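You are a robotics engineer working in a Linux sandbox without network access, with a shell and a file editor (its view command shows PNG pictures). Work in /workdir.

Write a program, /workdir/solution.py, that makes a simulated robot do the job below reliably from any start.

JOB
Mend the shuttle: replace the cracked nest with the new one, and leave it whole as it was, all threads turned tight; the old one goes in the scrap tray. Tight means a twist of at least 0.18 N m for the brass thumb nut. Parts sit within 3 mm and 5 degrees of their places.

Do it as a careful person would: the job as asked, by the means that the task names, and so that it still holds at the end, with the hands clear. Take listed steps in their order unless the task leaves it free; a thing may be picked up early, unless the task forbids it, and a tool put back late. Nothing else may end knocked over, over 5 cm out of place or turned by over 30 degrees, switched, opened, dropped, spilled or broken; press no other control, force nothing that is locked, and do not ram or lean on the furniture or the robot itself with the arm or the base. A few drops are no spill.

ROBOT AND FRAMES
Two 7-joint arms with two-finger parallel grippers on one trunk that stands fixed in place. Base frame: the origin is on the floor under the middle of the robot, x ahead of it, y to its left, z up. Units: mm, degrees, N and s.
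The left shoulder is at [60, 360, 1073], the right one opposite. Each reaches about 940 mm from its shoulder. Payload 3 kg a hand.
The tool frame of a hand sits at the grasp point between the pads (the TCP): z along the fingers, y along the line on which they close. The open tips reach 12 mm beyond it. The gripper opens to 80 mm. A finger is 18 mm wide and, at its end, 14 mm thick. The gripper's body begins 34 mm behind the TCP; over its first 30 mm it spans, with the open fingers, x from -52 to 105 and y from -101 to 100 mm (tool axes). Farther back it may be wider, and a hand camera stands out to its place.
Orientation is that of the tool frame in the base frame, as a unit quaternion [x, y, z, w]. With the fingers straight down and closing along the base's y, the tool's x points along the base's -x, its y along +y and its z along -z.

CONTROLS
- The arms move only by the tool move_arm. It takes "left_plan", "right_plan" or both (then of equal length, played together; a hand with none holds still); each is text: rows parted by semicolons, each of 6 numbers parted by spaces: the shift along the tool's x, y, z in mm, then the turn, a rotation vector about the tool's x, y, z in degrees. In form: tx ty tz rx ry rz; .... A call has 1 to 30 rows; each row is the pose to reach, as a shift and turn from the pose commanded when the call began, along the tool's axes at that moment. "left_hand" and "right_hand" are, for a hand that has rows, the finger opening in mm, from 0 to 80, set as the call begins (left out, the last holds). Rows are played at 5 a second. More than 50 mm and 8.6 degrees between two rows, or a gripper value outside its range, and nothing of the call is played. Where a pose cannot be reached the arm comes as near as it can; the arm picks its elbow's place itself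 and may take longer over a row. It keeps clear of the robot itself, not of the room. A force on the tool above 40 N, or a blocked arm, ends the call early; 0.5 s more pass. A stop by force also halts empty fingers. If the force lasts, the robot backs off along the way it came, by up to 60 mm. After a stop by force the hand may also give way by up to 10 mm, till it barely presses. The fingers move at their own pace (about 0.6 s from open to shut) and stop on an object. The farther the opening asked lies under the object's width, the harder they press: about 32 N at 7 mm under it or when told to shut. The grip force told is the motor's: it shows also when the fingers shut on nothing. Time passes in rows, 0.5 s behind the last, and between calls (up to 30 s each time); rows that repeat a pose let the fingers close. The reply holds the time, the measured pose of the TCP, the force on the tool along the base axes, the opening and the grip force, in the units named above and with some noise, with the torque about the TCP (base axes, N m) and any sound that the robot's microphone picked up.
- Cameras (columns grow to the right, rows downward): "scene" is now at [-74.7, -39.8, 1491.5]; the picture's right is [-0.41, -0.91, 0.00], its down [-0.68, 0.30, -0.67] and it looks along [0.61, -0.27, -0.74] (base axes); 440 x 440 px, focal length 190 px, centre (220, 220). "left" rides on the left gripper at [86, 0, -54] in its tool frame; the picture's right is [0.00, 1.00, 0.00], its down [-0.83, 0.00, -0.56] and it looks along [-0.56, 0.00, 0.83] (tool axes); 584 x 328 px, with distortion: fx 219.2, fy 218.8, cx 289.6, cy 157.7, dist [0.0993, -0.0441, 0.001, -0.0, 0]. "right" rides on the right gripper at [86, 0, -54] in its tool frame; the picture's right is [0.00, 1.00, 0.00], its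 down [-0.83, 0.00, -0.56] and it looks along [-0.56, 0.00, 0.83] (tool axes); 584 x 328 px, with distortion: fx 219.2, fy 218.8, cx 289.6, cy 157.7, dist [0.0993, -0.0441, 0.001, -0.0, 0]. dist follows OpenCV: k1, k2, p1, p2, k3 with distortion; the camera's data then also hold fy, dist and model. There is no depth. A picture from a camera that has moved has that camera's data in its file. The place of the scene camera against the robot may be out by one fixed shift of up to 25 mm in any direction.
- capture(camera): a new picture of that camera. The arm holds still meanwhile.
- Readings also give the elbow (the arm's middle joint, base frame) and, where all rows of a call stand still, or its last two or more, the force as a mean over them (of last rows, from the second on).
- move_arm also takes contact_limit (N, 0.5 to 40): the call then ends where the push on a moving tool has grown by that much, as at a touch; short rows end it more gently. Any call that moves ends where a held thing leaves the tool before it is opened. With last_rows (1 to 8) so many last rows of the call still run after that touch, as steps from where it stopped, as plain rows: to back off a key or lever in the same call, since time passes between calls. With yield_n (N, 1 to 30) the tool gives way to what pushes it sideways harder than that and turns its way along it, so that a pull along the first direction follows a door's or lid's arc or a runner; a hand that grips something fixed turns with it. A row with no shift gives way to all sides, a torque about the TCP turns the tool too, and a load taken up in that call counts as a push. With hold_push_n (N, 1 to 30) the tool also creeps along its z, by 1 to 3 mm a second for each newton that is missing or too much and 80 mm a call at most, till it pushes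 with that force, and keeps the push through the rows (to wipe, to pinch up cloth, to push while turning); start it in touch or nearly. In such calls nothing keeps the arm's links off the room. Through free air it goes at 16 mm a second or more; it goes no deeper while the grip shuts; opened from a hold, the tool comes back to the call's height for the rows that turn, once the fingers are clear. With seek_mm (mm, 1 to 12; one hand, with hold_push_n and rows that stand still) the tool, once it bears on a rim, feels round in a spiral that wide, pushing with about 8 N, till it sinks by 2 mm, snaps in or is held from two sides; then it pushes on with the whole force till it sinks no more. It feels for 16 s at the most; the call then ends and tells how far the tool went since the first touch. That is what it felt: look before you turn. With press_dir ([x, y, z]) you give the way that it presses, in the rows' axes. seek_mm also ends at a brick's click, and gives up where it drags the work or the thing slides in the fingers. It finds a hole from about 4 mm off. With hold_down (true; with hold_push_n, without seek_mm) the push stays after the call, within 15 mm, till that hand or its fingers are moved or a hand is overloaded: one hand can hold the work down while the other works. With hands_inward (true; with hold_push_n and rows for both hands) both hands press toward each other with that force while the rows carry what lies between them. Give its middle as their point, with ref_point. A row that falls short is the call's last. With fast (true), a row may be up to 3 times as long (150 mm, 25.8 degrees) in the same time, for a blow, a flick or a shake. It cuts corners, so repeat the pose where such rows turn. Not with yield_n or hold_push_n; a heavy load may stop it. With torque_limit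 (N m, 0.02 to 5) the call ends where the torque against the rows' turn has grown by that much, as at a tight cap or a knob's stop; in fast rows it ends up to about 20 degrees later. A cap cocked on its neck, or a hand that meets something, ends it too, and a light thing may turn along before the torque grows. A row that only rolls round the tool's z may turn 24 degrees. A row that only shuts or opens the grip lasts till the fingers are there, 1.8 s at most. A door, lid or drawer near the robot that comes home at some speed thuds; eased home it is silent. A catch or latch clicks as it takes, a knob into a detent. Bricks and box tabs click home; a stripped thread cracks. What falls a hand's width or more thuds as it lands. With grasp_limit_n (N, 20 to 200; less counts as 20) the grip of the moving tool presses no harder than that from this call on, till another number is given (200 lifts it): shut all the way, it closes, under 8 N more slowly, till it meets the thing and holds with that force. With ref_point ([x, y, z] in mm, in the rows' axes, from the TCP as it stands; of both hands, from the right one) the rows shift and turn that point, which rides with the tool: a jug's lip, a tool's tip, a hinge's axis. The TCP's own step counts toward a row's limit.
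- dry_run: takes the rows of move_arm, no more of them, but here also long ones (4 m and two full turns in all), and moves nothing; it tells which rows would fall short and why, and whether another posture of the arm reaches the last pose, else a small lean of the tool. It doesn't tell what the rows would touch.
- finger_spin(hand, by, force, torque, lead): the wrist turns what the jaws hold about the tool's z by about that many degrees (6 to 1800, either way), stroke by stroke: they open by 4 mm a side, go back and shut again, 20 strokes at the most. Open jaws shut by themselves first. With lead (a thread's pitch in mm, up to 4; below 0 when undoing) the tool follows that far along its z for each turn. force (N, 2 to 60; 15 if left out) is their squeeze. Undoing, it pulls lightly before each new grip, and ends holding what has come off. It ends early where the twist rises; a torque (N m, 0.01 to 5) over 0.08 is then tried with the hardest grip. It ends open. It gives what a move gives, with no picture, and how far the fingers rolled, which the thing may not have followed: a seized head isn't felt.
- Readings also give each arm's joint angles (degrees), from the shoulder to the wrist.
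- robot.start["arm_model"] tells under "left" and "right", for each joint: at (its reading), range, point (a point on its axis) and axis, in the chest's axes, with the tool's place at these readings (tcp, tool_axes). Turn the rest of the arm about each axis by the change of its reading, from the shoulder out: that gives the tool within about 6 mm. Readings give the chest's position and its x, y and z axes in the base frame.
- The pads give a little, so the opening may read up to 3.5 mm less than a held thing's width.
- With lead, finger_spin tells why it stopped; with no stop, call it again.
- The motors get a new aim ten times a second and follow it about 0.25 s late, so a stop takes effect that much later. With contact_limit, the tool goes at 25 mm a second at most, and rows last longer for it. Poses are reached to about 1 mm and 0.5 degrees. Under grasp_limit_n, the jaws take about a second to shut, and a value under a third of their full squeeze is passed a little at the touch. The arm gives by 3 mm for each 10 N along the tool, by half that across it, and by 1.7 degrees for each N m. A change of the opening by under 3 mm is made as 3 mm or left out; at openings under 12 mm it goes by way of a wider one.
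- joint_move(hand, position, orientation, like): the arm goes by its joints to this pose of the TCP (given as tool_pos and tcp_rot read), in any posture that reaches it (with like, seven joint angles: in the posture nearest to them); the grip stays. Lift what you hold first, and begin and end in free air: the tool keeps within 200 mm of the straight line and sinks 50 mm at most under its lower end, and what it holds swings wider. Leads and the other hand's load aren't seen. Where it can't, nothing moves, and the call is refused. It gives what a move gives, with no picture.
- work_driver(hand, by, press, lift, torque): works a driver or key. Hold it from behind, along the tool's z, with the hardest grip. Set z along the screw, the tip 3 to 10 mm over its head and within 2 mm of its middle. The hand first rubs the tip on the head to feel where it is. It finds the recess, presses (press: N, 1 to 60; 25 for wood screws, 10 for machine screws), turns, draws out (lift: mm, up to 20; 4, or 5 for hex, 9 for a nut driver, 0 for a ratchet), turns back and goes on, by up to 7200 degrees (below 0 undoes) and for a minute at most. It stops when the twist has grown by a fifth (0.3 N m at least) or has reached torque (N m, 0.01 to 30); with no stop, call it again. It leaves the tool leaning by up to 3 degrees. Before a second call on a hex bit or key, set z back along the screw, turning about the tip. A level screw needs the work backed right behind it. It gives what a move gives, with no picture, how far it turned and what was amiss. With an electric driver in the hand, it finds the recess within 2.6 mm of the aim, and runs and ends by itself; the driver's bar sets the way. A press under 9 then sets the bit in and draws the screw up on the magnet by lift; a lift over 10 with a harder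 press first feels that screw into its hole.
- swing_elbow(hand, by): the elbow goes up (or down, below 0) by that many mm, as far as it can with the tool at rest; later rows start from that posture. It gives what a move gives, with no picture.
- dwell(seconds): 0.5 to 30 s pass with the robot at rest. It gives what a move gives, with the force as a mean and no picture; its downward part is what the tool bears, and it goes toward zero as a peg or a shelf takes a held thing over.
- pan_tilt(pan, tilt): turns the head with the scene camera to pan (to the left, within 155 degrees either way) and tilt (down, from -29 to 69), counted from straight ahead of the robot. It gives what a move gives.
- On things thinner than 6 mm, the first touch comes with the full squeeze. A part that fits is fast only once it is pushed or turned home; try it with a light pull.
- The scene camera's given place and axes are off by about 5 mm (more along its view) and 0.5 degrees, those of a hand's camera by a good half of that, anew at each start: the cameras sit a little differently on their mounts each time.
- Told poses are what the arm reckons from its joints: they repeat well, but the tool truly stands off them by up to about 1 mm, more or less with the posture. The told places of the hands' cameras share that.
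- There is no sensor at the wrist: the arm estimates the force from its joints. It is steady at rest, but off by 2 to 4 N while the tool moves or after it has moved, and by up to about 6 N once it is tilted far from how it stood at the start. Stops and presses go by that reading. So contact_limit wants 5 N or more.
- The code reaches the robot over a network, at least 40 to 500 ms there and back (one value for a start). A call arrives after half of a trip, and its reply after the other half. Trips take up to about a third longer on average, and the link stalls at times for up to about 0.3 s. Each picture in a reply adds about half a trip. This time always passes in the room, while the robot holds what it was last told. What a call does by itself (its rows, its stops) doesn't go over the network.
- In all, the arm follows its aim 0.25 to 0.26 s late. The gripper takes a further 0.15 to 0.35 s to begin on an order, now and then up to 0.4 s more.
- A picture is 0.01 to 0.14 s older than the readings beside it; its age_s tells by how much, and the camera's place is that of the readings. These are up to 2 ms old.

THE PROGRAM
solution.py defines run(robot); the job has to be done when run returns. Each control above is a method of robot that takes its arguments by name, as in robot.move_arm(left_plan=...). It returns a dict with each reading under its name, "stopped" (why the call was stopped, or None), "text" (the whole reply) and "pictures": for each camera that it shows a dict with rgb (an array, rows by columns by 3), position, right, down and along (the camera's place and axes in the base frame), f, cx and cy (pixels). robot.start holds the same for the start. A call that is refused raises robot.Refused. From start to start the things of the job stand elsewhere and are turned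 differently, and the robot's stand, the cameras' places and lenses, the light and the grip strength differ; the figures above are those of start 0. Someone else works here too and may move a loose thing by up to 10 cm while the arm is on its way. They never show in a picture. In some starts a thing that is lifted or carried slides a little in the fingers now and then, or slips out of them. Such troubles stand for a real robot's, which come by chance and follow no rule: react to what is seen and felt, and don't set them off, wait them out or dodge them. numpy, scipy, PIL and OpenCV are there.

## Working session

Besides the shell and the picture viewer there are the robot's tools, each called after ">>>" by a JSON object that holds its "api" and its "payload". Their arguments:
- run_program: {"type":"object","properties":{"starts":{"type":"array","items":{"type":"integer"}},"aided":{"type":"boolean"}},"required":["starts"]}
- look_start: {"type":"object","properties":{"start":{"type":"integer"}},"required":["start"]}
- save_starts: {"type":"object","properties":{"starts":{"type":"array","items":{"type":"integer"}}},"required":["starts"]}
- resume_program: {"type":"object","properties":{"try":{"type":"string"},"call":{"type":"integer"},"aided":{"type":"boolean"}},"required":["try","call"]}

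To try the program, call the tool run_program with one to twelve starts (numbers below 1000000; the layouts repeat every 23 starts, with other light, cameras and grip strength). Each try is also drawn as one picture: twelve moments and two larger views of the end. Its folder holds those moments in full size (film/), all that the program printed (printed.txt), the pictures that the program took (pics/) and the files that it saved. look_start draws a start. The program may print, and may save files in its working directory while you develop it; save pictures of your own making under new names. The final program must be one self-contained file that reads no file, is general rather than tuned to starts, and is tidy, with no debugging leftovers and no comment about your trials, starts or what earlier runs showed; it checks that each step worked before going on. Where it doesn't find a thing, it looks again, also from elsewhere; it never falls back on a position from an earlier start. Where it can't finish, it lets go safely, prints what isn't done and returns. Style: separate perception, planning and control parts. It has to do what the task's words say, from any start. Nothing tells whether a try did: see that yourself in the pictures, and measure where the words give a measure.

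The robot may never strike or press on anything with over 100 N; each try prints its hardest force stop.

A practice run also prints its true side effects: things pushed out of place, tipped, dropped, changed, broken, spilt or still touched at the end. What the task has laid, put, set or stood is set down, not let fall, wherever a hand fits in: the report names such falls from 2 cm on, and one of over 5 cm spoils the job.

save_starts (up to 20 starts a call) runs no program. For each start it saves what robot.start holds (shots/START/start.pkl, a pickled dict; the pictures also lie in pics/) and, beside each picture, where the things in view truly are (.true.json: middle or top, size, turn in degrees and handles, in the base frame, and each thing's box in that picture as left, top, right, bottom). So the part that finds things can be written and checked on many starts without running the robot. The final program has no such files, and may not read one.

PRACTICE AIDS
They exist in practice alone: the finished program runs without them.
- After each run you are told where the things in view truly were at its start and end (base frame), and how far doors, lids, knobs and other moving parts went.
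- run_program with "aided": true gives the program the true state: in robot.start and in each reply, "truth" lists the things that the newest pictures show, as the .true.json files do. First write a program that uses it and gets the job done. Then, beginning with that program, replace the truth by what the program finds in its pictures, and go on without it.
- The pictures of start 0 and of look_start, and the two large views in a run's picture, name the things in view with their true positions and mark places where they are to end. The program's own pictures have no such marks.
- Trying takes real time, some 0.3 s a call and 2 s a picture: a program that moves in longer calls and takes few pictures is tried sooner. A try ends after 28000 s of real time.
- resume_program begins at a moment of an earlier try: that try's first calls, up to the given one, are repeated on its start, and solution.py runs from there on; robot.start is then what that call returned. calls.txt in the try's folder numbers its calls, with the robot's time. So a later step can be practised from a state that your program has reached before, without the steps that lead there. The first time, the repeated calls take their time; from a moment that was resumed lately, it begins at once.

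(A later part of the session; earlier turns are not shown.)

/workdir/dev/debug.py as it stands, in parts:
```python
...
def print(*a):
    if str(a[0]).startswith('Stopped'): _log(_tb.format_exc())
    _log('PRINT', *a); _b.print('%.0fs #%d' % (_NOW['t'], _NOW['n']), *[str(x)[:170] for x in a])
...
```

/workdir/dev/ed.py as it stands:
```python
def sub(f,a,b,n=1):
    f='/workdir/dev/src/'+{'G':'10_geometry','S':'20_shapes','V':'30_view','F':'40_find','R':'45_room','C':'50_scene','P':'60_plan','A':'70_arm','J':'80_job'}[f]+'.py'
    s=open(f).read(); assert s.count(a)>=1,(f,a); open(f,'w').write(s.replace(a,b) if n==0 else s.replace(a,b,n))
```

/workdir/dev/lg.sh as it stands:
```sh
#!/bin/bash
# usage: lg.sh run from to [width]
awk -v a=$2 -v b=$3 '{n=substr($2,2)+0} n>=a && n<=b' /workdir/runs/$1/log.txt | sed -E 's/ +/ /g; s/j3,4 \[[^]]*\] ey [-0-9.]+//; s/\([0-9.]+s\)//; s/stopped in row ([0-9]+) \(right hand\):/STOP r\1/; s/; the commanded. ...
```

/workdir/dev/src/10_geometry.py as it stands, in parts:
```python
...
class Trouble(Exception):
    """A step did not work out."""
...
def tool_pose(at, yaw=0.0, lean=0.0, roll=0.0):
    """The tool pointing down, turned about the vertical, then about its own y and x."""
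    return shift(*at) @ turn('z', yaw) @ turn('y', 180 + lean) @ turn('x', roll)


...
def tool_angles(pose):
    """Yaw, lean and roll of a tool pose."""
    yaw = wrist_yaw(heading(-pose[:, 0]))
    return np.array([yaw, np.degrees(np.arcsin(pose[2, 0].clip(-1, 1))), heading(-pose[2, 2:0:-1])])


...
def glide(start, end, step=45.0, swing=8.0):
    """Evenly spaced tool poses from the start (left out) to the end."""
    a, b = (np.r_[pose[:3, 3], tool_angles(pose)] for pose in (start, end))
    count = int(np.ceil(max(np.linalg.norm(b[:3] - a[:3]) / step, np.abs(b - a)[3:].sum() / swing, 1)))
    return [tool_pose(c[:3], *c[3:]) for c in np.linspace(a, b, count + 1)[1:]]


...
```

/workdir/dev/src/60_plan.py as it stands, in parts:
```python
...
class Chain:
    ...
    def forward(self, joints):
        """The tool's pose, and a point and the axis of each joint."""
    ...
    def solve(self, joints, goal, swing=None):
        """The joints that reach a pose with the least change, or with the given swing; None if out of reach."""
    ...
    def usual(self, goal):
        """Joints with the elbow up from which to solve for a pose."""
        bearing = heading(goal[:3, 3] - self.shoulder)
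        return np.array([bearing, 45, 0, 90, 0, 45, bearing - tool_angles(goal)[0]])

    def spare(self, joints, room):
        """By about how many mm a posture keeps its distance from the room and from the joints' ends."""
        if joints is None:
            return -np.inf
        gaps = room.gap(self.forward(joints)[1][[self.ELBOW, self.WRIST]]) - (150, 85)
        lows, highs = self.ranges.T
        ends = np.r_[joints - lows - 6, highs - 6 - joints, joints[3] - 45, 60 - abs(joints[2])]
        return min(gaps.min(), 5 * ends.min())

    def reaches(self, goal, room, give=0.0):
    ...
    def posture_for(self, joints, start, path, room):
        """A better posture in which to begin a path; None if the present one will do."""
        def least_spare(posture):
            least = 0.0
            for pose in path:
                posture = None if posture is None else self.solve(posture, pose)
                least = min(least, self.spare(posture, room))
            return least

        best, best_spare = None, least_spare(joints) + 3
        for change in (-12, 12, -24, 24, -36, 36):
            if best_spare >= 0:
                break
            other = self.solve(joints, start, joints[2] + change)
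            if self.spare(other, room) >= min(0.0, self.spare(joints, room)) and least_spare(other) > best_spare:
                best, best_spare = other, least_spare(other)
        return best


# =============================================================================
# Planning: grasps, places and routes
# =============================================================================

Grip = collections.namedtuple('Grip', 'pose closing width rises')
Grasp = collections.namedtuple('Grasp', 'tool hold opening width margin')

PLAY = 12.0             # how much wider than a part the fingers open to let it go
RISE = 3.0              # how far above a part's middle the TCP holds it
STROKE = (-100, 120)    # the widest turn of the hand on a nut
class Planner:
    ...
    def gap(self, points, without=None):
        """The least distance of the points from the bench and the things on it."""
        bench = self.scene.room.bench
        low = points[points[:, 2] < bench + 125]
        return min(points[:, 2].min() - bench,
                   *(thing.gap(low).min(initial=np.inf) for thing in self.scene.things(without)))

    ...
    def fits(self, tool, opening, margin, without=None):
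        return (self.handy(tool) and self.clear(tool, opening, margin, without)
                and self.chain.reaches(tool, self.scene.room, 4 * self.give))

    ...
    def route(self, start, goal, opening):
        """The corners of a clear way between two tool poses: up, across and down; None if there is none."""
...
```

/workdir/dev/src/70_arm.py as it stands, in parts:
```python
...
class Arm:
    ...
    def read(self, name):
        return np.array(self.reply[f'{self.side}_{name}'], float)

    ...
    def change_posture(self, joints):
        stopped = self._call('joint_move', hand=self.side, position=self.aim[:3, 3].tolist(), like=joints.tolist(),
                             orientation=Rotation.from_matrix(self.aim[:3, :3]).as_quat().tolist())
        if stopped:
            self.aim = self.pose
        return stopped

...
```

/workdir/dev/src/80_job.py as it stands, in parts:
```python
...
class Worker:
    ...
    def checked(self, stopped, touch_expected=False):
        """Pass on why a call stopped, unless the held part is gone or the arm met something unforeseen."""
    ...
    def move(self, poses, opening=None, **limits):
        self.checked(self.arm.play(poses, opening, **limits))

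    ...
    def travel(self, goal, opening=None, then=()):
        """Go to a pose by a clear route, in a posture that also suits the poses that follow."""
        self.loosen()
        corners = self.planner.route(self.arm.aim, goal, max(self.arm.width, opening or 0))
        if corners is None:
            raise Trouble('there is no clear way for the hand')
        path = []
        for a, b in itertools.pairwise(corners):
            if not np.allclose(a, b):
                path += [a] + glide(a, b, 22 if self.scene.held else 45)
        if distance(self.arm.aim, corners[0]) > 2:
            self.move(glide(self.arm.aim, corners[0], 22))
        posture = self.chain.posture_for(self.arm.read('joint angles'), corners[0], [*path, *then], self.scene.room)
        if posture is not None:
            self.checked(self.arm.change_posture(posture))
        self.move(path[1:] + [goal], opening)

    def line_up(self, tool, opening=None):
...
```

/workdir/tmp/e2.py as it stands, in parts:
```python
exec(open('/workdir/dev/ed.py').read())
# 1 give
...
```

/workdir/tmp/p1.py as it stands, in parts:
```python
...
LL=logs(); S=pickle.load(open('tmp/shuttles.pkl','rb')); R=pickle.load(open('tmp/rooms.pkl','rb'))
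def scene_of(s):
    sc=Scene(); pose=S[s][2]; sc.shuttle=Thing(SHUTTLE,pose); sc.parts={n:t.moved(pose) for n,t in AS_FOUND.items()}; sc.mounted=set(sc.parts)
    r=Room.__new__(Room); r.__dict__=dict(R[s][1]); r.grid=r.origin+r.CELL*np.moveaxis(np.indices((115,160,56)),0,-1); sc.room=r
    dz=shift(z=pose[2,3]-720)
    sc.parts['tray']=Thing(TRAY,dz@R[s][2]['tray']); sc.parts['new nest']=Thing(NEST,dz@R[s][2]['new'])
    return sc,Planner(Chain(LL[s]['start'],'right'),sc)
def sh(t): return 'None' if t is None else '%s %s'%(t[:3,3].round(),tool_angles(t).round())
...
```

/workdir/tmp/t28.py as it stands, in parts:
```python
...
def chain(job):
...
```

```bash
cd /workdir && python - <<'EOF'
exec(open('/workdir/dev/ed.py').read())
sub('P','''    def spare(self, joints, room):
        """By about how many mm a posture keeps its distance from the room and from the joints' ends."""
        if joints is None:
            return -np.inf
        gaps = room.gap(self.forward(joints)[1][[self.ELBOW, self.WRIST]]) - (150, 85)
        lows, highs = self.ranges.T
        ends = np.r_[joints - lows - 6, highs - 6 - joints, joints[3] - 45, 60 - abs(joints[2])]
        return min(gaps.min(), 5 * ends.min())
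''','''    def elbow_room(self, joints, room):
        """By how many mm the elbow and the wrist keep their distance from the room."""
        return (room.gap(self.forward(joints)[1][[self.ELBOW, self.WRIST]]) - (150, 85)).min()

    def spare(self, joints, room):
        """By about how many mm a posture keeps its distance from the room and from the joints' ends."""
        if joints is None:
            return -np.inf
        lows, highs = self.ranges.T
        ends = np.r_[joints - lows - 6, highs - 6 - joints, joints[3] - 45, 60 - abs(joints[2])]
        return min(self.elbow_room(joints, room), 5 * ends.min())
''')
sub('P','''                best, best_spare = other, least_spare(other)
        return best
''','''                best, best_spare = other, least_spare(other)
        return best

    def clear_part(self, joints, path, room):
        """As much of a path as can be gone from a posture before the arm comes too close to the room."""
        least = min(-12.0, self.elbow_room(joints, room) - 1)
        for count, pose in enumerate(path):
            reached = self.solve(joints, pose)
            joints = joints if reached is None else reached
            if self.elbow_room(joints, room) < least:
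                return path[:count]
        return path
''')
sub('J','''        posture = self.chain.posture_for(self.arm.read('joint angles'), corners[0], [*path, *then], self.scene.room)
        if posture is not None:
            self.checked(self.arm.change_posture(posture))
        self.move(path[1:] + [goal], opening)
''','''        self.follow(path[1:] + [goal], opening, then)

    def follow(self, path, opening, then):
        """Go along a path, and swing the elbow wherever the rest of it calls for that."""
        arm, room = self.arm, self.scene.room
        while path:
            posture = self.chain.posture_for(arm.read('joint angles'), arm.aim, [*path, *then], room)
            if posture is not None:
                self.checked(arm.change_posture(posture))
            part = self.chain.clear_part(arm.read('joint angles'), path, room)
            if not part:
                raise Trouble('the arm would come too close to the wall')
            self.move(part, opening)
            path = path[len(part):]
''')
EOF
cat > tmp/t47.py <<'EOF'
# random travels with large turns near the wall
exec(open('/workdir/tmp/p1.py').read().split("if __name__")[0])
import multiprocessing as mp
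def one(job):
    s,seed=job; rng=np.random.default_rng(seed); sc,pl=scene_of(s); ch=pl.chain; room=sc.room
    def pose():
        while True:
            t=tool_pose((rng.uniform(620,900),rng.uniform(-room.wall[3]+70,-150),rng.uniform(790,850)),rng.uniform(-100,180),rng.choice([0,rng.uniform(-48,52)]))
            if pl.fits(t,50,5): return t
    a,b=pose(),pose()
    sw=0.17*tool_angles(a)[0]-20; j0=ch.solve(ch.usual(a),a,sw)
    j=max((ch.solve(j0,a,sw+m) for m in (0,-15,15,-30)),key=lambda q:min(0,ch.spare(q,room)))
    corners=pl.route(a,b,50)
    if corners is None: return 'noroute',''
    path=[]
    for p,q in itertools.pairwise(corners):
        if not np.allclose(p,q): path+=[p]+glide(p,q,22)
    j=ch.solve(j,corners[0]); aim=corners[0]; path=path[1:]+[b]; out=[]; worst=99
    if j is None: return 'nosolve',''
    while path:
        p=ch.posture_for(j,aim,path,room)
        if p is not None: out.append('J(%d>%d|%d)'%(j[2],p[2],np.abs(p-j).max())); j=p
        part=ch.clear_part(j,path,room)
        if not part: return 'STUCK','%d %s -> %s at %s %s %s'%(s,sh(a),sh(b),sh(aim),j.round(),out)
        for t in part:
            q=ch.solve(j,t); j=j if q is None else q; worst=min(worst,ch.spare(j,room))
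        aim=part[-1]; path=path[len(part):]; out.append(len(part))
    n=sum(isinstance(o,int) for o in out)
    return 'ok%d'%n,'%d %s -> %s %s worst %d'%(s,sh(a),sh(b),out,worst)
if __name__=='__main__':
    jobs=[(s,int(sys.argv[1])+100*s+k) for s in LL for k in range(int(sys.argv[2]))]; cnt=collections.Counter()
    with mp.Pool(2) as P:
        for r,t in P.imap(one,jobs):
            cnt[r]+=1
            if r!='ok1' or int(t.split()[-1])<-25: print(r,t,flush=True)
    print(cnt)
EOF
time timeout 570 python tmp/t47.py 0 30
```

```text
ok2 11 [ 757. -289.  821.] [-98.  -0.  -0.] -> [ 665. -247.  829.] [113. -42.  -0.] ['J(-36>-48|12)', 31, 'J(16>4|12)', 2] worst -10
ok3 11 [ 689. -298.  806.] [-60. -36.  -0.] -> [ 713. -245.  801.] [176. -21.  -0.] ['J(-30>-54|60)', 11, 'J(11>23|67)', 1, 'J(26>14|40)', 21] worst -6
ok2 15 [ 849. -250.  821.] [-58.  -0.  -0.] -> [ 728. -311.  847.] [ 65. -33.  -0.] [15, 'J(19>-4|37)', 6] worst -6
ok2 17 [ 739. -154.  800.] [172.  50.  -0.] -> [ 666. -319.  826.] [167.  -0.  -0.] ['J(9>-26|36)', 7, 'J(18>6|14)', 3] worst 1
ok2 19 [ 757. -302.  827.] [-25. -38.  -0.] -> [ 627. -187.  796.] [74. -0. -0.] [6, 'J(17>-6|86)', 12] worst -9
Counter({'ok1': 355, 'ok2': 4, 'ok3': 1})
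real	0m47.003s
user	1m28.481s
sys	0m2.786s
```

```bash
cd /workdir && grep -H "above 40\|force on the tool was\|40 N" runs/0[23]*/log.txt | cut -c1-330 | head -20; echo; n=$(grep -m1 -oP '#\K[0-9]+(?= +PRINT Trouble: stopped)' runs/032_start110/log.txt); echo $n; dev/lg.sh 032_start110 $((n-12)) $((n+22)) 230
```

```text
runs/022_start17/log.txt: 572.3 #272    move_ plan=2 -> [ 770.5 -208.3  779.4] [-96.2  -0.3  -0. ] w 27.0 g 39.1 F [3.7, 1.5, -2.7] Tz 0.0 j3,4 [-34.7, 77.8] ey -208.9 stops so far: 1, the hardest at 40 N | stopped in row 2 (right hand): the force on the tool passed its limit at 40 N (the readings are from after the stop); the
runs/022_start17/log.txt: 572.3 #272 PRINT Trouble: stopped in row 2 (right hand): the force on the tool passed its limit at 40 N (the readings are from after the stop); the commanded pose is now the measured one
runs/022_start17/log.txt: 574.0 #273    move_ plan=1 hand=39.0 -> [ 770.5 -208.4  779.3] [-96.2  -0.4   0.1] w 38.9 g 0.1 F [-1.2, -0.1, -0.3] Tz -0.03 j3,4 [-34.7, 77.6] ey -208.9 stops so far: 1, the hardest at 40 N
runs/022_start17/log.txt: 575.6 #274    move_ plan=1 contact_limit=15 -> [ 769.9 -208.5  800.9] [-96.2  -0.4   0.1] w 38.9 g 0.1 F [0.5, 0.5, -1.2] Tz 0.06 j3,4 [-35.5, 79.0] ey -208.8 stops so far: 1, the hardest at 40 N
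runs/022_start17/log.txt: 579.8 #275    move_ plan=16 hand=57.0 -> [700.9  10.5 797.1] [19.   0.   0.2] w 57.1 g 0.1 F [0.8, -0.8, -0.7] Tz -0.06 j3,4 [-14.6, 75.0] ey -175.9 stops so far: 1, the hardest at 40 N
runs/022_start17/log.txt: 581.9 #277    move_ plan=3 hand=50.0 -> [681.9 -36.9 798.1] [21.2  0.1 -0.2] w 49.9 g 0.1 F [-0.5, 0.8, -1.8] Tz 0.0 j3,4 [-14.2, 88.6] ey -191.9 stops so far: 1, the hardest at 40 N
runs/022_start17/log.txt: 583.7 #279    move_ plan=1 hand=50.0 -> [681.8 -36.8 796.6] [21.2  0.2 -0.2] w 49.9 g 0.1 F [-0.7, 0.6, -0.6] Tz 0.04 j3,4 [-14.2, 88.5] ey -192.0 stops so far: 1, the hardest at 40 N
runs/022_start17/log.txt: 586.8 #280    move_ plan=2 contact_limit=8 -> [681.4 -37.7 742.5] [21.6 -0.  -0. ] w 49.9 g 0.0 F [0.4, 0.3, 0.5] Tz -0.06 j3,4 [-12.6, 86.2] ey -185.9 stops so far: 1, the hardest at 40 N
runs/022_start17/log.txt: 589.2 #282    move_ plan=2 hand=0.0 -> [681.6 -37.9 742.5] [21.6 -0.  -0. ] w 39.7 g 39.1 F [1.0, 0.5, 1.9] Tz -0.06 j3,4 [-13.8, 86.1] ey -182.9 stops so far: 1, the hardest at 40 N
runs/022_start17/log.txt: 592.2 #283    move_ plan=2 contact_limit=15 -> [681.2 -37.7 797.1] [21.6 -0.  -0. ] w 39.7 g 38.8 F [-0.9, 0.1, -2.3] Tz -0.01 j3,4 [-14.8, 89.0] ey -189.9 stops so far: 1, the hardest at 40 N
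runs/022_start17/log.txt: 597.9 #285    move_ plan=20 -> [665.1 -43.4 790.5] [178.3   0.5  -0.2] w 39.7 g 38.7 F [-0.9, -0.6, -1.6] Tz -0.01 j3,4 [14.2, 94.1] ey -266.0 stops so far: 1, the hardest at 40 N
runs/022_start17/log.txt: 599.1 #286    move_ plan=2 -> [664.2 -44.4 790.4] [186.4   0.4   0.3] w 39.7 g 38.9 F [-0.3, -0.2, -0.5] Tz -0.05 j3,4 [16.1, 94.5] ey -272.0 stops so far: 1, the hardest at 40 N
runs/022_start17/log.txt: 604.7 #288    move_ plan=20 -> [683.7 -35.9 790.3] [36.8  0.1  0.1] w 39.7 g 39.1 F [0.0, -0.2, -0.1] Tz 0.08 j3,4 [-12.7, 87.6] ey -194.0 stops so far: 1, the hardest at 40 N
runs/022_start17/log.txt: 607.0 #290    move_ plan=3 -> [678.  -38.5 790.4] [21.6  0.5 -0.2] w 39.7 g 38.7 F [0.9, -1.1, -2.7] Tz -0.02 j3,4 [-14.9, 89.1] ey -189.0 stops so far: 1, the hardest at 40 N
runs/022_start17/log.txt: 608.7 #292    move_ plan=1 -> [677.2 -38.8 789.9] [21.1  0.2 -0. ] w 39.7 g 39.2 F [0.7, 0.1, -1.5] Tz 0.03 j3,4 [-15.1, 89.7] ey -188.0 stops so far: 1, the hardest at 40 N
runs/022_start17/log.txt: 612.5 #293    move_ plan=10 contact_limit=6 -> [678.  -39.2 742.7] [21.1 -0.  -0. ] w 39.7 g 38.8 F [-0.2, -0.9, 0.1] Tz -0.01 j3,4 [-13.6, 87.3] ey -184.1 stops so far: 1, the hardest at 40 N | stopped in row 8 (right hand): the force on the tool changed by as much as was asked; the commanded pose now 
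runs/022_start17/log.txt: 614.0 #294    move_ plan=1 hand=51.7 -> [677.  -38.8 742.6] [21.1  0.2  0.4] w 51.9 g 0.0 F [-0.4, -0.2, -0.5] Tz -0.03 j3,4 [-13.9, 87.3] ey -182.0 stops so far: 1, the hardest at 40 N
runs/022_start17/log.txt: 617.0 #295    move_ plan=2 contact_limit=15 -> [676.9 -38.2 797. ] [21.1  0.2  0.4] w 51.9 g 0.0 F [0.7, 0.4, -1.8] Tz 0.03 j3,4 [-14.9, 89.9] ey -190.0 stops so far: 1, the hardest at 40 N
runs/022_start17/log.txt: 621.4 #297    move_ plan=14 hand=44.0 -> [ 770.3 -208.1  817. ] [120.   -0.   -0.4] w 43.8 g 0.1 F [0.1, 1.3, -0.7] Tz 0.02 j3,4 [2.5, 80.8] ey -304.0 stops so far: 1, the hardest at 40 N
runs/022_start17/log.txt: 623.2 #299    move_ plan=1 -> [ 770.3 -207.7  817.2] [120.   -0.   -0.4] w 43.8 g 0.1 F [0.2, 1.2, -0.6] Tz 0.03 j3,4 [2.5, 80.8] ey -304.0 stops so far: 1, the hardest at 40 N


 2.7 #1 move_ left_plan=6 -> [ 527.2 -428.9 1066.6] [ 0. 0. -0.] w 80.0 g 0.0 F [-0.5, -0.2, 0.0] Tz 0.06  
 2.7 #1 SURVEY
 5.2 #2 m7 hand=80.0 -> [ 640.5 -169.8 1002.6] [-0. 0.1 0.1] w 80.0 g 0.0 F [0.9, -0.1, 0.3] Tz -0.03  
 7.7 #4 m5 hand=80.0 -> [ 640. -370.3 1003. ] [ 0.1 -0. -0.2] w 80.0 g 0.1 F [1.9, 1.2, 1.3] Tz -0.03  
 11.2 #6 m4 hand=80.0 -> [ 739.6 -270.9 953.1] [-0.4 9.9 0.1] w 80.0 g 0.2 F [0.9, -0.4, 0.7] Tz -0.02  
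 14.7 #8 m3 -> [ 769.2 -294.7 849.1] [0.1 0.1 0.1] w 80.0 g 0.1 F [1.3, -0.6, 0.7] Tz 0.19  
 17.8 #10 m8 -> [ 750. -285.4 869.5] [60.3 0. 0.3] w 80.0 g 0.0 F [1.1, 0.0, 1.4] Tz 0.01  
 17.8 #11 . anywhere orange 0.93 [711.1 -42.4 719.9] h176.1 t0.0 
 17.8 #11 . anywhere green 0.96 [ 657.8 -393.5 731.7] h19.7 t0.0 
 17.8 #11 . set_up green 0.92, orange 0.98, green 0.95, orange 0.94  [ 769.9 -294.6 719.9] h90.0 t0.0 {'old nest': '[ 769.9 -294.6 743.9] h90.0 t0.0', 'first nut': '[ 769.9 -332.6 767.9] h90.0 t0.0', 'second nut': '[ 769.9 -256.6 
 17.8 #11 UNSCREW first nut
 31.6 #12 m20 hand=44.0 -> [ 769.2 -329.7 813.7] [-92.8 0.3 -0.2] w 43.9 g 0.1 F [1.5, 0.2, 0.9] Tz 0.14  
 32.9 #13 m2 -> [ 769.6 -332.7 811.4] [-99.9 -0.2 0.3] w 43.9 g 0.0 F [2.5, 0.4, 0.4] Tz 0.12  
 32.9 #14 . observe shuttle 0.76 [ 769.7 -295. 720.1] h90.0 t0.0, green 0.95  
 32.9 #14 . gauge first nut -0.2 
 34.7 #15 m1 -> [ 769.8 -332.4 811.8] [-99.9 -0.2 -0.3] w 43.9 g 0.1 F [2.7, -0.1, 0.9] Tz 0.06  
 35.8 #16 m1 -> [ 769.2 -332.9 811. ] [-99.9 0.3 0.4] w 43.9 g 0.0 F [2.7, 0.3, 0.5] Tz 0.08  
 36.8 #17 m1 -> [ 770. -332.8 811.5] [-99.8 0. -0.2] w 43.9 g 0.0 F [2.5, 0.4, 0.0] Tz 0.07  
 37.9 #18 m1 -> [ 769.8 -332.9 811. ] [-99.8 0. -0.2] w 43.9 g 0.1 F [1.9, 0.5, 0.0] Tz 0.1  
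 40.4 #19 m1 contact_limit=8 -> [ 769.7 -332.8 771.7] [-99.8 0. -0.2] w 43.9 g 0.0 F [1.6, 0.2, 1.9] Tz 0.17  
 42.2 #20 m2 hand=0.0 -> [ 770. -333.3 771.7] [-100.6 0.1 0.1] w 26.6 g 42.5 F [0.8, 0.2, 4.1] Tz 0.15  
 45.1 #21 m10 -> [ 769.8 -332.3 772.4] [119.9 0.1 -0.1] w 26.6 g 41.4 F [-0.6, 3.0, 2.7] Tz 0.05  
 48.7 #22 m11 hand=39.0 -> [ 769. -333.6 771.8] [-100.3 -0. 0.3] w 38.5 g 0.1 F [1.2, -0.7, 0.1] Tz 0.07  
```

```bash
cd /workdir && dev/lg.sh 032_start107 118 160 230 | grep -v 'observe $'; cat runs/032_start107/printed.txt
```

```text
 271.4 #118 m2 contact_limit=15 -> [730.6 -29.5 792.9] [37.9 0.4 0.1] w 51.8 g 0.1 F [-0.4, 0.5, -2.2] Tz -0.08  
 271.4 #119 . observe orange 0.95, olive 0.93 
 271.4 #119 FIT new nest
 271.4 #119 PICK_UP new nest
 271.4 #119 . grasp new nest [ 868.9 -225. 738.2] [ 54.2 -20. 0. ] off [-9.2 0. 9.7] op 56 
 274.5 #120 m1 -> [730.6 -29.6 803.9] [37.9 0.4 0.1] w 51.8 g 0.2 F [-0.5, -1.3, -1.6] Tz -0.1  
 277.2 #121 m9 hand=56.0 -> [ 868.6 -225.1 793.2] [ 54.3 -19.9 0.3] w 55.8 g 0.0 F [-2.4, -0.3, -0.9] Tz -0.07  
 277.2 #122 . observe green 0.92 
 277.2 #122 . grasp new nest [ 868.9 -225.3 738.2] [ 54.1 -20. 0. ] off [-9.2 0. 9.7] op 56 
 280.2 #123 m1 hand=56.0 -> [ 868.6 -225.1 793.3] [ 54.3 -19.9 0.3] w 55.8 g 0.0 F [-2.4, -0.3, -0.8] Tz -0.07  
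 283.3 #124 m2 contact_limit=8 -> [ 868.5 -224.9 738.3] [ 54.1 -20.3 -0.2] w 55.8 g 0.0 F [-2.0, 1.4, -0.1] Tz -0.06  
 283.3 #125 . anywhere green 0.75 [ 877.8 -216.8 732.2] h41.2 t0.0 
 283.3 #125 . observe green 0.79 
 287.1 #126 m2 hand=0.0 -> [ 868.7 -225.2 738.4] [ 54.1 -20.3 -0.1] w 41.2 g 29.9 F [-2.8, 0.4, -1.2] Tz -0.17  
 290.3 #127 m2 contact_limit=15 -> [ 868.5 -225.2 793.6] [ 54.1 -20.1 -0.2] w 41.2 g 29.9 F [0.0, 0.1, -4.6] Tz -0.09  
 290.3 #128 . in_hand 0.57 [-7.6 -0.5 8.7] axis [-19.8 0.1 -53.8] 
 290.3 #128 . observe ERR new nest [ 0.7 2.5 -0.2] 
 292.6 #129 m1 -> [ 868.2 -225.1 808.9] [ 54.1 -20.1 -0.2] w 41.2 g 30.0 F [-1.3, -0.6, -1.9] Tz -0.08  
 294.2 #130 joint -> [ 868. -225.5 809.8] [ 54.1 -20.2 -0.1] w 41.2 g 30.3 F [-2.2, 1.0, -3.0] Tz -0.12  
 296.8 #131 m8 -> [ 769.9 -256.7 809.1] [ 90. -19.9 -0. ] w 41.2 g 30.1 F [-0.1, -0.4, 0.8] Tz -0.07  
 296.8 #132 . in_hand 0.63 [-6.7 -0.2 8.1] axis [-19.7 -0.5 -53.8] 
 296.8 #132 . observe shuttle 0.86 [ 769.8 -244.3 719.9] h90.1 t0.0, brass 0.91, brass 0.95 ERR new nest [-1.4 2.2 0.1] 
 300.0 #133 m4 -> [ 769.8 -256.8 790.9] [ 90. -19.9 -0. ] w 41.2 g 29.9 F [-1.3, 1.5, -1.7] Tz -0.05  
 300.0 #134 . in_hand 0.65 [-6.9 -0.1 8.2] axis [-19.7 -0.3 -53.8] 
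 300.0 #134 . observe shuttle 0.71 [ 769.8 -244.4 720. ] h90.0 t0.0, brass 0.89, brass 0.95 ERR new nest [-1.3 2.1 0. ] 
 302.4 #135 m1 -> [ 770. -256.6 789.1] [ 90. -19.9 -0. ] w 41.2 g 29.8 F [-0.9, -0.2, -2.2] Tz 0.04  
 304.0 #136 m16 contact_limit=6 -> [ 770.3 -256.9 781.1] [ 90. -19.9 -0. ] w 41.0 g 29.8 F [-0.6, 1.0, -1.2] Tz -0.02  STOP r1 the force on the tool changed by as much as was asked
 304.0 #136 . touch_down 31.1 
 304.0 #136 SEEK
 309.1 #137 m2 hold_push_n=8 seek_mm=4 -> [ 770.1 -254.3 772.6] [ 90.5 -18.3 0.2] w 40.0 g 30.0 F [0.3, 0.1, 0.0] Tz 0.06  the right tool went since the first touch: [-0.3, 1.9, -8.2] | STOP r2 it sank and bears again, or is held 
 310.5 #138 m16 contact_limit=6 -> [ 769.8 -254.4 771.8] [ 90.3 -18.2 -0. ] w 40.0 g 29.5 F [-1.1, 1.0, -2.0] Tz -0.05  STOP r1 the force on the tool changed by as much as was asked
 310.5 #138 . touch_down 21.8 
 310.5 #138 PRINT Trouble: the new nest does not go down over the studs
 310.5 #138 BACK_OFF
 314.4 #139 m15 contact_limit=12 -> [ 770.5 -254.5 802.3] [ 90.3 -18.6 0.1] w 40.0 g 29.7 F [-2.4, -0.3, -4.0] Tz -0.15  
 314.4 #139 FIT new nest
 315.7 #140 m2 -> [ 769.4 -256.5 809.2] [ 90.4 -20.2 0.4] w 40.0 g 30.3 F [-1.5, 1.7, -2.4] Tz -0.14  
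 315.7 #141 . in_hand 0.72 [-8.1 -0. 8.5] axis [-16.8 -0. -54.8] 
 315.7 #141 . observe shuttle 0.83 [ 770. -244.4 720. ] h90.0 t0.0, brass 0.91, brass 0.96 
 318.3 #142 m1 -> [ 769.6 -256.5 812.6] [ 90.4 -20.2 0.4] w 40.0 g 30.0 F [-1.2, 0.3, -2.1] Tz -0.09  
 320.0 #143 m4 -> [ 769.8 -255.1 790.6] [ 90.2 -17.1 -0.1] w 40.0 g 30.3 F [-0.5, 0.5, -2.7] Tz 0.02  
 320.0 #144 . in_hand 0.76 [-8.2 -0.1 8.6] axis [-16.8 -0.1 -54.8] 
 320.0 #144 . observe shuttle 0.76 [ 769.9 -244.5 720. ] h90.0 t0.0, brass 0.91, brass 0.95 
 322.3 #145 m1 -> [ 769.6 -255.2 789.1] [ 90.2 -17.1 -0.1] w 40.0 g 29.9 F [-1.0, -0.1, -1.4] Tz 0.06  
 323.6 #146 m1 -> [ 770.6 -254.8 789. ] [ 90.4 -17.2 0.3] w 40.0 g 29.8 F [-1.2, -1.5, -1.1] Tz -0.07  
 324.7 #147 m1 -> [ 769.6 -255.1 789.1] [ 90.4 -17.1 0.4] w 40.0 g 29.8 F [-0.9, 0.3, -2.0] Tz -0.07  
 325.8 #148 m1 -> [ 769.6 -255.2 787.8] [ 90.2 -17.2 -0.2] w 40.0 g 30.1 F [-1.2, 1.3, -2.9] Tz -0.09  
 329.2 #149 m16 contact_limit=6 -> [ 770.5 -254.8 750.2] [ 90.4 -17.1 0.2] w 40.0 g 29.3 F [-1.7, -0.8, -0.1] Tz 0.0  STOP r7 the force on the tool changed by as much as was asked
 329.2 #149 . touch_down 0.4 
 330.9 #150 m1 hand=52.0 -> [ 770.6 -254.8 750.2] [ 90.4 -17.1 0.2] w 52.0 g 0.2 F [-1.8, -1.1, 0.1] Tz 0.01  
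 333.9 #151 m2 contact_limit=15 -> [ 770. -254.3 804.8] [ 90.3 -17.1 0.2] w 52.0 g 0.0 F [0.1, 1.0, -2.4] Tz -0.08  
 333.9 #152 . observe shuttle 0.73 [ 770.3 -244.6 719.7] h90.0 t0.0, brass 0.91, brass 0.97 
 333.9 #152 . gauge new nest 0.1 
 333.9 #152 START_THREAD first nut
 333.9 #152 PICK_UP first nut
 333.9 #152 . grasp first nut [ 657.1 -274.9 735.1] [90. -0. 0.] off [0. 0. 3.] op 44 
 336.7 #153 m4 hand=44.0 -> [ 657. -274.6 790.5] [89.8 0.3 0. ] w 44.0 g 0.0 F [-0.8, -0.1, -2.7] Tz -0.07  
 336.7 #154 . observe brass 0.89, brass 0.95 
 336.7 #154 . grasp first nut [ 656.3 -274.6 735.1] [90. -0. 0.] off [0. 0. 3.] op 44 
 338.6 #155 m1 hand=44.0 -> [ 656.2 -274.2 790.5] [89.8 0.2 -0.1] w 44.0 g 0.0 F [-1.6, 0.8, -2.0] Tz 0.04  
 341.7 #156 m2 contact_limit=8 -> [ 656.4 -274.1 734.9] [89.8 0.2 -0.1] w 44.0 g 0.2 F [-0.5, 0.4, 0.6] Tz 0.01  
 341.7 #157 . observe brass 0.86 
 344.2 #158 m2 hand=0.0 -> [ 656.3 -274.1 734.9] [89.8 0.2 -0.1] w 27.0 g 29.8 F [-0.9, 1.3, 0.3] Tz 0.03  
 347.2 #159 m2 contact_limit=15 -> [ 655.8 -274. 789.9] [89.8 0.2 -0.1] w 27.0 g 29.8 F [-1.1, -0.5, -1.6] Tz -0.03  
 347.2 #160 . in_hand 0.88 [ 0.3 -0.1 3. ] axis [ 0.4 0.1 -57.3] 
310s #138 Trouble: the new nest does not go down over the studs
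598s #271 The shuttle is mended.
```

```bash
cd /workdir && grep -H "passed its limit" runs/0[23]*/log.txt | grep -v PRINT | sed -E 's/ +/ /g' | cut -c1-230; echo; n=$(grep -m1 "passed its limit" runs/032_start110/log.txt | grep -oP '#\K[0-9]+'); dev/lg.sh 032_start110 $((n-14)) $((n+16)) 210
```

```text
runs/022_start17/log.txt: 572.3 #272 move_ plan=2 -> [ 770.5 -208.3 779.4] [-96.2 -0.3 -0. ] w 27.0 g 39.1 F [3.7, 1.5, -2.7] Tz 0.0 j3,4 [-34.7, 77.8] ey -208.9 stops so far: 1, the hardest at 40 N | stopped in row 2 (right hand)
runs/022_start9/log.txt: 519.9 #243 move_ plan=2 -> [ 770.1 -206.6 778.1] [-95.7 -0.2 -0. ] w 27.0 g 34.6 F [2.0, 0.9, -3.6] Tz 0.09 j3,4 [-35.0, 77.8] ey -206.9 stops so far: 1, the hardest at 40 N | stopped in row 2 (right hand)
runs/025_start8/log.txt: 377.8 #197 move_ plan=4 torque_limit=0.54 -> [ 769.5 -283. 770.5] [38.4 -0.9 -0.1] w 26.9 g 40.0 F [-0.8, -0.5, -0.6] Tz 0.38 j3,4 [7.5, 84.6] ey -350.1 stops so far: 1, the hardest at 40 N | stopped in ro
runs/026_start32/log.txt: 733.3 #347 move_ plan=4 torque_limit=0.54 -> [ 769.9 -283.1 771. ] [41.4 0. -0.3] w 26.7 g 34.6 F [-1.7, 1.3, 3.1] Tz 0.27 j3,4 [-0.6, 83.6] ey -326.0 stops so far: 1, the hardest at 40 N | stopped in row
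runs/027_start28/log.txt: 789.7 #464 move_ plan=10 torque_limit=0.3 -> [ 769.9 -283. 770.3] [99.5 -0.1 -0.1] w 26.6 g 31.1 F [-2.6, 2.0, 0.1] Tz -0.02 j3,4 [17.6, 82.9] ey -377.1 stops so far: 1, the hardest at 40 N | stopped in r
runs/031_start6/log.txt: 685.0 #311 move_ plan=4 torque_limit=0.54 -> [ 770.3 -256.9 770.9] [28.4 0. 0.1] w 26.6 g 42.1 F [-0.2, -0.9, 2.0] Tz 0.3 j3,4 [4.9, 82.5] ey -330.0 stops so far: 1, the hardest at 40 N | stopped in row 3 
runs/032_start110/log.txt: 414.8 #187 move_ plan=4 torque_limit=0.54 -> [ 770.7 -332.6 771. ] [35.9 -0.1 0.1] w 26.6 g 41.8 F [-0.1, -0.7, 0.6] Tz 0.24 j3,4 [6.1, 84.7] ey -366.2 stops so far: 1, the hardest at 40 N | stopped in r

 381.3 #173 m11 hand=39.0 -> [ 770.7 -332.5 774.6] [120.6 0.1 -0.2] w 39.4 g 0.1 F [0.4, -0.4, 0.3] Tz 0.11  
 383.3 #174 m2 hand=0.0 -> [ 769.8 -332.6 774.4] [119.7 0. -0.3] w 26.6 g 42.3 F [1.7, -0.1, -0.2] Tz 0.1  
 386.4 #175 m10 torque_limit=0.3 -> [ 770. -333.3 773.7] [-100.5 0.2 -0.1] w 26.6 g 41.7 F [1.2, 1.1, 0.3] Tz 0.06  
 389.9 #176 m11 hand=39.0 -> [ 769.4 -333.4 774.5] [120.5 -0.1 0.1] w 38.5 g 0.0 F [1.9, -0.8, -0.4] Tz 0.04  
 391.2 #177 m2 hand=0.0 -> [ 770.1 -333.3 774.7] [120. -0.1 0.2] w 26.7 g 41.9 F [-0.8, -1.7, 2.2] Tz 0.06  
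 394.1 #178 m10 torque_limit=0.3 -> [ 770. -332.9 774. ] [-100.3 0. -0.2] w 26.7 g 41.8 F [-1.3, 1.0, 3.7] Tz 0.11  
 398.1 #179 m11 hand=39.0 -> [ 770.2 -332. 772.7] [119.9 -0.1 -0.2] w 38.7 g 0.0 F [1.5, 0.6, 0.4] Tz 0.11  
 399.3 #180 m2 hand=0.0 -> [ 769.7 -332.4 772.7] [119.8 -0.2 -0.4] w 26.8 g 42.1 F [0.0, 2.0, 2.3] Tz 0.07  
 402.3 #181 m10 torque_limit=0.3 -> [ 769.9 -333.6 771.9] [-100.1 0.1 -0.1] w 26.8 g 41.9 F [1.1, -1.1, 0.8] Tz 0.15  
 405.7 #182 m11 hand=39.0 -> [ 770.2 -332.5 771.7] [120.5 0.2 -0.3] w 38.9 g 0.1 F [1.1, 0.2, 0.2] Tz 0.02  
 407.5 #183 m2 hand=0.0 -> [ 770. -332.7 771.2] [120. 0.1 -0.4] w 26.8 g 41.7 F [1.2, -0.6, 0.5] Tz 0.09  
 409.9 #184 m10 torque_limit=0.3 -> [ 770.6 -333.2 770.9] [-31.3 0. -0. ] w 26.6 g 42.2 F [-1.0, -0.9, 2.1] Tz -0.07  STOP r8 the torque grew by the amount asked
 409.9 #184 NIP_UP first nut -100 120
 412.0 #185 m5 hand=39.0 -> [ 770.4 -332.9 771.1] [58.4 0.1 0.1] w 38.5 g 0.0 F [2.1, 0.5, -0.8] Tz 0.07  
 413.4 #186 m2 hand=0.0 -> [ 770.1 -333.1 771. ] [58.2 -0. -0. ] w 26.6 g 41.8 F [0.8, 0.5, -0.8] Tz 0.18  
 414.8 #187 m4 torque_limit=0.54 -> [ 770.7 -332.6 771. ] [35.9 -0.1 0.1] w 26.6 g 41.8 F [-0.1, -0.7, 0.6] Tz 0.24  stops so far: 1, the hardest at 40 N | STOP r3 the force on the tool passed its limit at 40 N
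 416.6 #188 m2 hand=39.0 -> [ 770.5 -332.8 771.4] [58.6 0.1 0.1] w 38.5 g 0.1 F [1.5, 0.3, -0.6] Tz 0.08  stops so far: 1, the hardest at 40 N
 418.4 #189 m2 hand=0.0 -> [ 770.3 -332.7 771.4] [58. -0. -0.] w 26.7 g 42.3 F [0.5, 0.5, 0.7] Tz -0.01  stops so far: 1, the hardest at 40 N
 419.7 #190 m8 torque_limit=0.21 -> [ 770.2 -332.9 771.4] [56.8 -0. -0. ] w 26.7 g 42.4 F [-0.1, 1.2, -0.7] Tz -0.23  stops so far: 1, the hardest at 40 N | STOP r3 the torque grew by the amount asked
 421.2 #191 m2 hand=39.0 -> [ 770.2 -332.7 771.6] [58.6 -0. -0. ] w 38.5 g 0.0 F [0.9, 0.2, -0.7] Tz 0.11  stops so far: 1, the hardest at 40 N
 423.1 #192 m2 hand=0.0 -> [ 770.1 -332.8 771.5] [58.3 -0. -0. ] w 26.7 g 41.6 F [0.8, 0.9, -0.7] Tz 0.01  stops so far: 1, the hardest at 40 N
 425.2 #193 m4 torque_limit=0.54 -> [ 770.1 -333.1 771.3] [-37.2 0.1 -0.1] w 26.6 g 42.0 F [2.3, 0.1, 0.9] Tz 0.38  stops so far: 1, the hardest at 40 N
 427.5 #194 m5 hand=39.0 -> [ 769.9 -332.8 771.5] [58.2 0.2 0. ] w 38.5 g 0.2 F [1.1, 1.0, -1.2] Tz 0.05  stops so far: 1, the hardest at 40 N
 428.8 #195 m2 hand=0.0 -> [ 770.2 -332.8 771.5] [57.9 0.2 0. ] w 26.7 g 42.4 F [-2.0, 0.9, 1.2] Tz 0.2  stops so far: 1, the hardest at 40 N
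 430.1 #196 m8 torque_limit=0.21 -> [ 770.1 -332.9 771.4] [55.9 0.2 0. ] w 26.7 g 42.1 F [-1.5, 2.0, 1.0] Tz -0.16  stops so far: 1, the hardest at 40 N | STOP r3 the torque grew by the amount asked
 431.6 #197 m1 hand=38.7 -> [ 770. -333. 771.4] [56.8 0.2 0. ] w 38.7 g 0.1 F [1.4, 1.4, -0.3] Tz 0.06  stops so far: 1, the hardest at 40 N
 434.3 #198 m1 contact_limit=15 -> [ 769.9 -332.7 816.5] [57.2 0.1 -0.1] w 38.7 g 0.1 F [2.0, 0.5, -0.6] Tz -0.05  stops so far: 1, the hardest at 40 N
 434.3 #199 . observe shuttle 0.84 [ 769.9 -294.8 719.9] h90.0 t0.0, orange 0.95, brass 0.96  
 434.3 #199 . gauge first nut 0.0 
 434.3 #199 START_THREAD second nut
 434.3 #199 PICK_UP second nut
 434.3 #199 . grasp second nut [ 637.4 -215. 734.6] [60. -0. -0.] off [0. 0. 3.] op 44 
 437.2 #200 m5 hand=44.0 -> [ 637.2 -214.9 789.5] [60.3 0.2 -0.1] w 43.6 g 0.0 F [1.9, 0.3, -0.5] Tz -0.02  stops so far: 1, the hardest at 40 N
 437.2 #201 . observe brass 0.91  
 437.2 #201 . grasp second nut [ 638. -215.7 734.6] [60. -0. -0.] off [0. 0. 3.] op 44 
 439.0 #202 m1 hand=44.0 -> [ 638.2 -215.7 789.7] [60.1 0.1 -0.2] w 43.6 g 0.0 F [1.3, 0.0, -0.5] Tz 0.03  stops so far: 1, the hardest at 40 N
 442.1 #203 m2 contact_limit=8 -> [ 637.8 -216.1 734.7] [60.2 0. 0.3] w 43.6 g 0.0 F [1.6, 0.2, 1.0] Tz 0.22  stops so far: 1, the hardest at 40 N
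```

```bash
cd /workdir && awk 'length>120' dev/src/*.py; python dev/build.py debug && python -c "import solution" && cat dev/build.py | head -40
```

```text
2025 lines ['debug']
import glob,sys
src=''.join(open(f).read() for f in sorted(glob.glob('/workdir/dev/src/*.py')))
extra=''.join('\n\n'+open('/workdir/dev/'+n+'.py').read() for n in sys.argv[1:])
open('/workdir/solution.py','w').write(src+extra)
print(len(src.splitlines()),'lines',sys.argv[1:])
```

>>> {"api": "run_program", "payload": {"starts": [109,104,107], "aided": true}}

```text
start 109: the program ran to its end; ended at 520 s after 267 calls; force stops 0; side effects: none; picture: runs/033_start109/film.png
truly, at the start (base frame, mm): new nest middle [900.0, -343.0, 732.0], turned -128.0 degrees; brass thumb nut middle [770.0, -207.0, 765.0], turned -90.0 degrees; brass thumb nut middle [770.0, -283.0, 765.0], turned -90.0 degrees; cracked nest middle [770.0, -245.0, 744.0], turned -90.0 degrees; scrap tray top [678.0, -37.0, 724.0], turned -69.0 degrees; white plug middle [605.0, 142.0, 726.0], turned 180.0 degrees; white plug middle [651.0, 142.0, 726.0], turned -180.0 degrees; scrap tray middle [678.0, -37.0, 740.0], turned -69.0 degrees; white test lead middle [628.0, 259.0, 722.0]; green test lead middle [791.0, 106.0, 722.0]
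truly, at the end (base frame, mm): new nest middle [770.0, -245.0, 744.0], turned -90.0 degrees; brass thumb nut middle [770.0, -207.0, 765.0], turned 22.0 degrees; brass thumb nut middle [770.0, -283.0, 765.0], turned 37.0 degrees; cracked nest middle [677.0, -38.0, 736.0], turned -143.0 degrees; scrap tray top [678.0, -37.0, 724.0], turned -69.0 degrees; scrap tray middle [678.0, -37.0, 740.0], turned -69.0 degrees; white test lead middle [628.0, 259.0, 722.0]; white plug middle [605.0, 142.0, 726.0], turned 180.0 degrees; power lever middle [772.0, 257.0, 811.0], turned to -22.0 degrees (shut -22.0, open 22.0); white plug middle [651.0, 142.0, 726.0], turned -180.0 degrees; green test lead middle [791.0, 106.0, 722.0]
truly, parts that move: power lever turns from -22 (shut) to 22 (open) degrees: -22 at the start, -22 to -22 on the way, -22 at the end
520s #267 The shuttle is mended.

start 104: the program ran to its end; ended at 720 s after 337 calls; force stops 0; side effects: none; picture: runs/033_start104/film.png
truly, at the start (base frame, mm): new nest middle [684.0, -404.0, 732.0], turned 154.0 degrees; brass thumb nut middle [770.0, -207.0, 765.0], turned -90.0 degrees; brass thumb nut middle [770.0, -283.0, 765.0], turned -90.0 degrees; cracked nest middle [770.0, -245.0, 744.0], turned -90.0 degrees; scrap tray top [845.0, -47.0, 724.0], turned -101.0 degrees; white plug middle [605.0, 142.0, 726.0], turned 180.0 degrees; white plug middle [651.0, 142.0, 726.0], turned -180.0 degrees; white test lead middle [628.0, 259.0, 722.0]; power lever middle [772.0, 257.0, 811.0], turned to -22.0 degrees (shut -22.0, open 22.0); green test lead middle [791.0, 106.0, 722.0]; scrap tray middle [845.0, -47.0, 740.0], turned -101.0 degrees
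truly, at the end (base frame, mm): new nest middle [770.0, -245.0, 744.0], turned 90.0 degrees; brass thumb nut middle [770.0, -207.0, 765.0], turned 101.0 degrees; brass thumb nut middle [770.0, -283.0, 765.0], turned 21.0 degrees; cracked nest middle [834.0, -45.0, 736.0], turned 169.0 degrees; scrap tray top [845.0, -47.0, 724.0], turned -101.0 degrees; scrap tray middle [845.0, -47.0, 740.0], turned -101.0 degrees; white test lead middle [628.0, 259.0, 722.0]; power lever middle [772.0, 257.0, 811.0], turned to -22.0 degrees (shut -22.0, open 22.0); white plug middle [605.0, 142.0, 726.0], turned 180.0 degrees; white plug middle [651.0, 142.0, 726.0], turned -180.0 degrees; green test lead middle [791.0, 106.0, 722.0]
truly, parts that move: power lever turns from -22 (shut) to 22 (open) degrees: -22 at the start, -22 to -22 on the way, -22 at the end
253s #121 Trouble: the old nest cannot be set down as it is held
329s #157 Trouble: the new nest slipped out of the fingers
720s #337 The shuttle is mended.

start 107: the program ran to its end; ended at 383 s after 134 calls; force stops 0; side effects: none; picture: runs/033_start107/film.png
truly, at the start (base frame, mm): new nest middle [878.0, -218.0, 732.0], turned 40.0 degrees; brass thumb nut middle [770.0, -207.0, 765.0], turned -90.0 degrees; brass thumb nut middle [770.0, -283.0, 765.0], turned -90.0 degrees; cracked nest middle [770.0, -245.0, 744.0], turned -90.0 degrees; scrap tray top [732.0, -29.0, 724.0], turned -52.0 degrees; power lever middle [772.0, 257.0, 811.0], turned to -22.0 degrees (shut -22.0, open 22.0); white plug middle [651.0, 142.0, 726.0], turned -180.0 degrees; white plug middle [605.0, 142.0, 726.0], turned 180.0 degrees; green test lead middle [791.0, 106.0, 722.0]; scrap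 tray middle [732.0, -29.0, 740.0], turned -52.0 degrees; white test lead middle [628.0, 259.0, 722.0]; green plug middle [908.0, 129.0, 726.0], turned -90.0 degrees; green plug middle [908.0, 83.0, 726.0], turned -90.0 degrees
truly, at the end (base frame, mm): new nest middle [934.0, -152.0, 732.0], turned 38.0 degrees; brass thumb nut middle [637.0, -185.0, 729.0], turned 124.0 degrees; brass thumb nut middle [656.0, -275.0, 729.0], turned 92.0 degrees; cracked nest middle [731.0, -29.0, 736.0], turned -142.0 degrees; scrap tray top [732.0, -29.0, 724.0], turned -52.0 degrees; scrap tray middle [732.0, -29.0, 740.0], turned -52.0 degrees; white test lead middle [628.0, 259.0, 722.0]; white plug middle [605.0, 142.0, 726.0], turned 180.0 degrees; power lever middle [772.0, 257.0, 811.0], turned to -22.0 degrees (shut -22.0, open 22.0); white plug middle [651.0, 142.0, 726.0], turned -180.0 degrees; green test lead middle [791.0, 106.0, 722.0]
truly, parts that move: power lever turns from -22 (shut) to 22 (open) degrees: -22 at the start, -22 to -22 on the way, -22 at the end
278s #125 Trouble: there seems to be no room to grasp the new nest
313s #129 Trouble: there seems to be no room to grasp the new nest
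345s #131 Trouble: there seems to be no room to grasp the new nest
383s #134 Not done: the new nest is not on the shuttle; the first nut is not tight on the new nest; the second nut is not tight on the new nest
```

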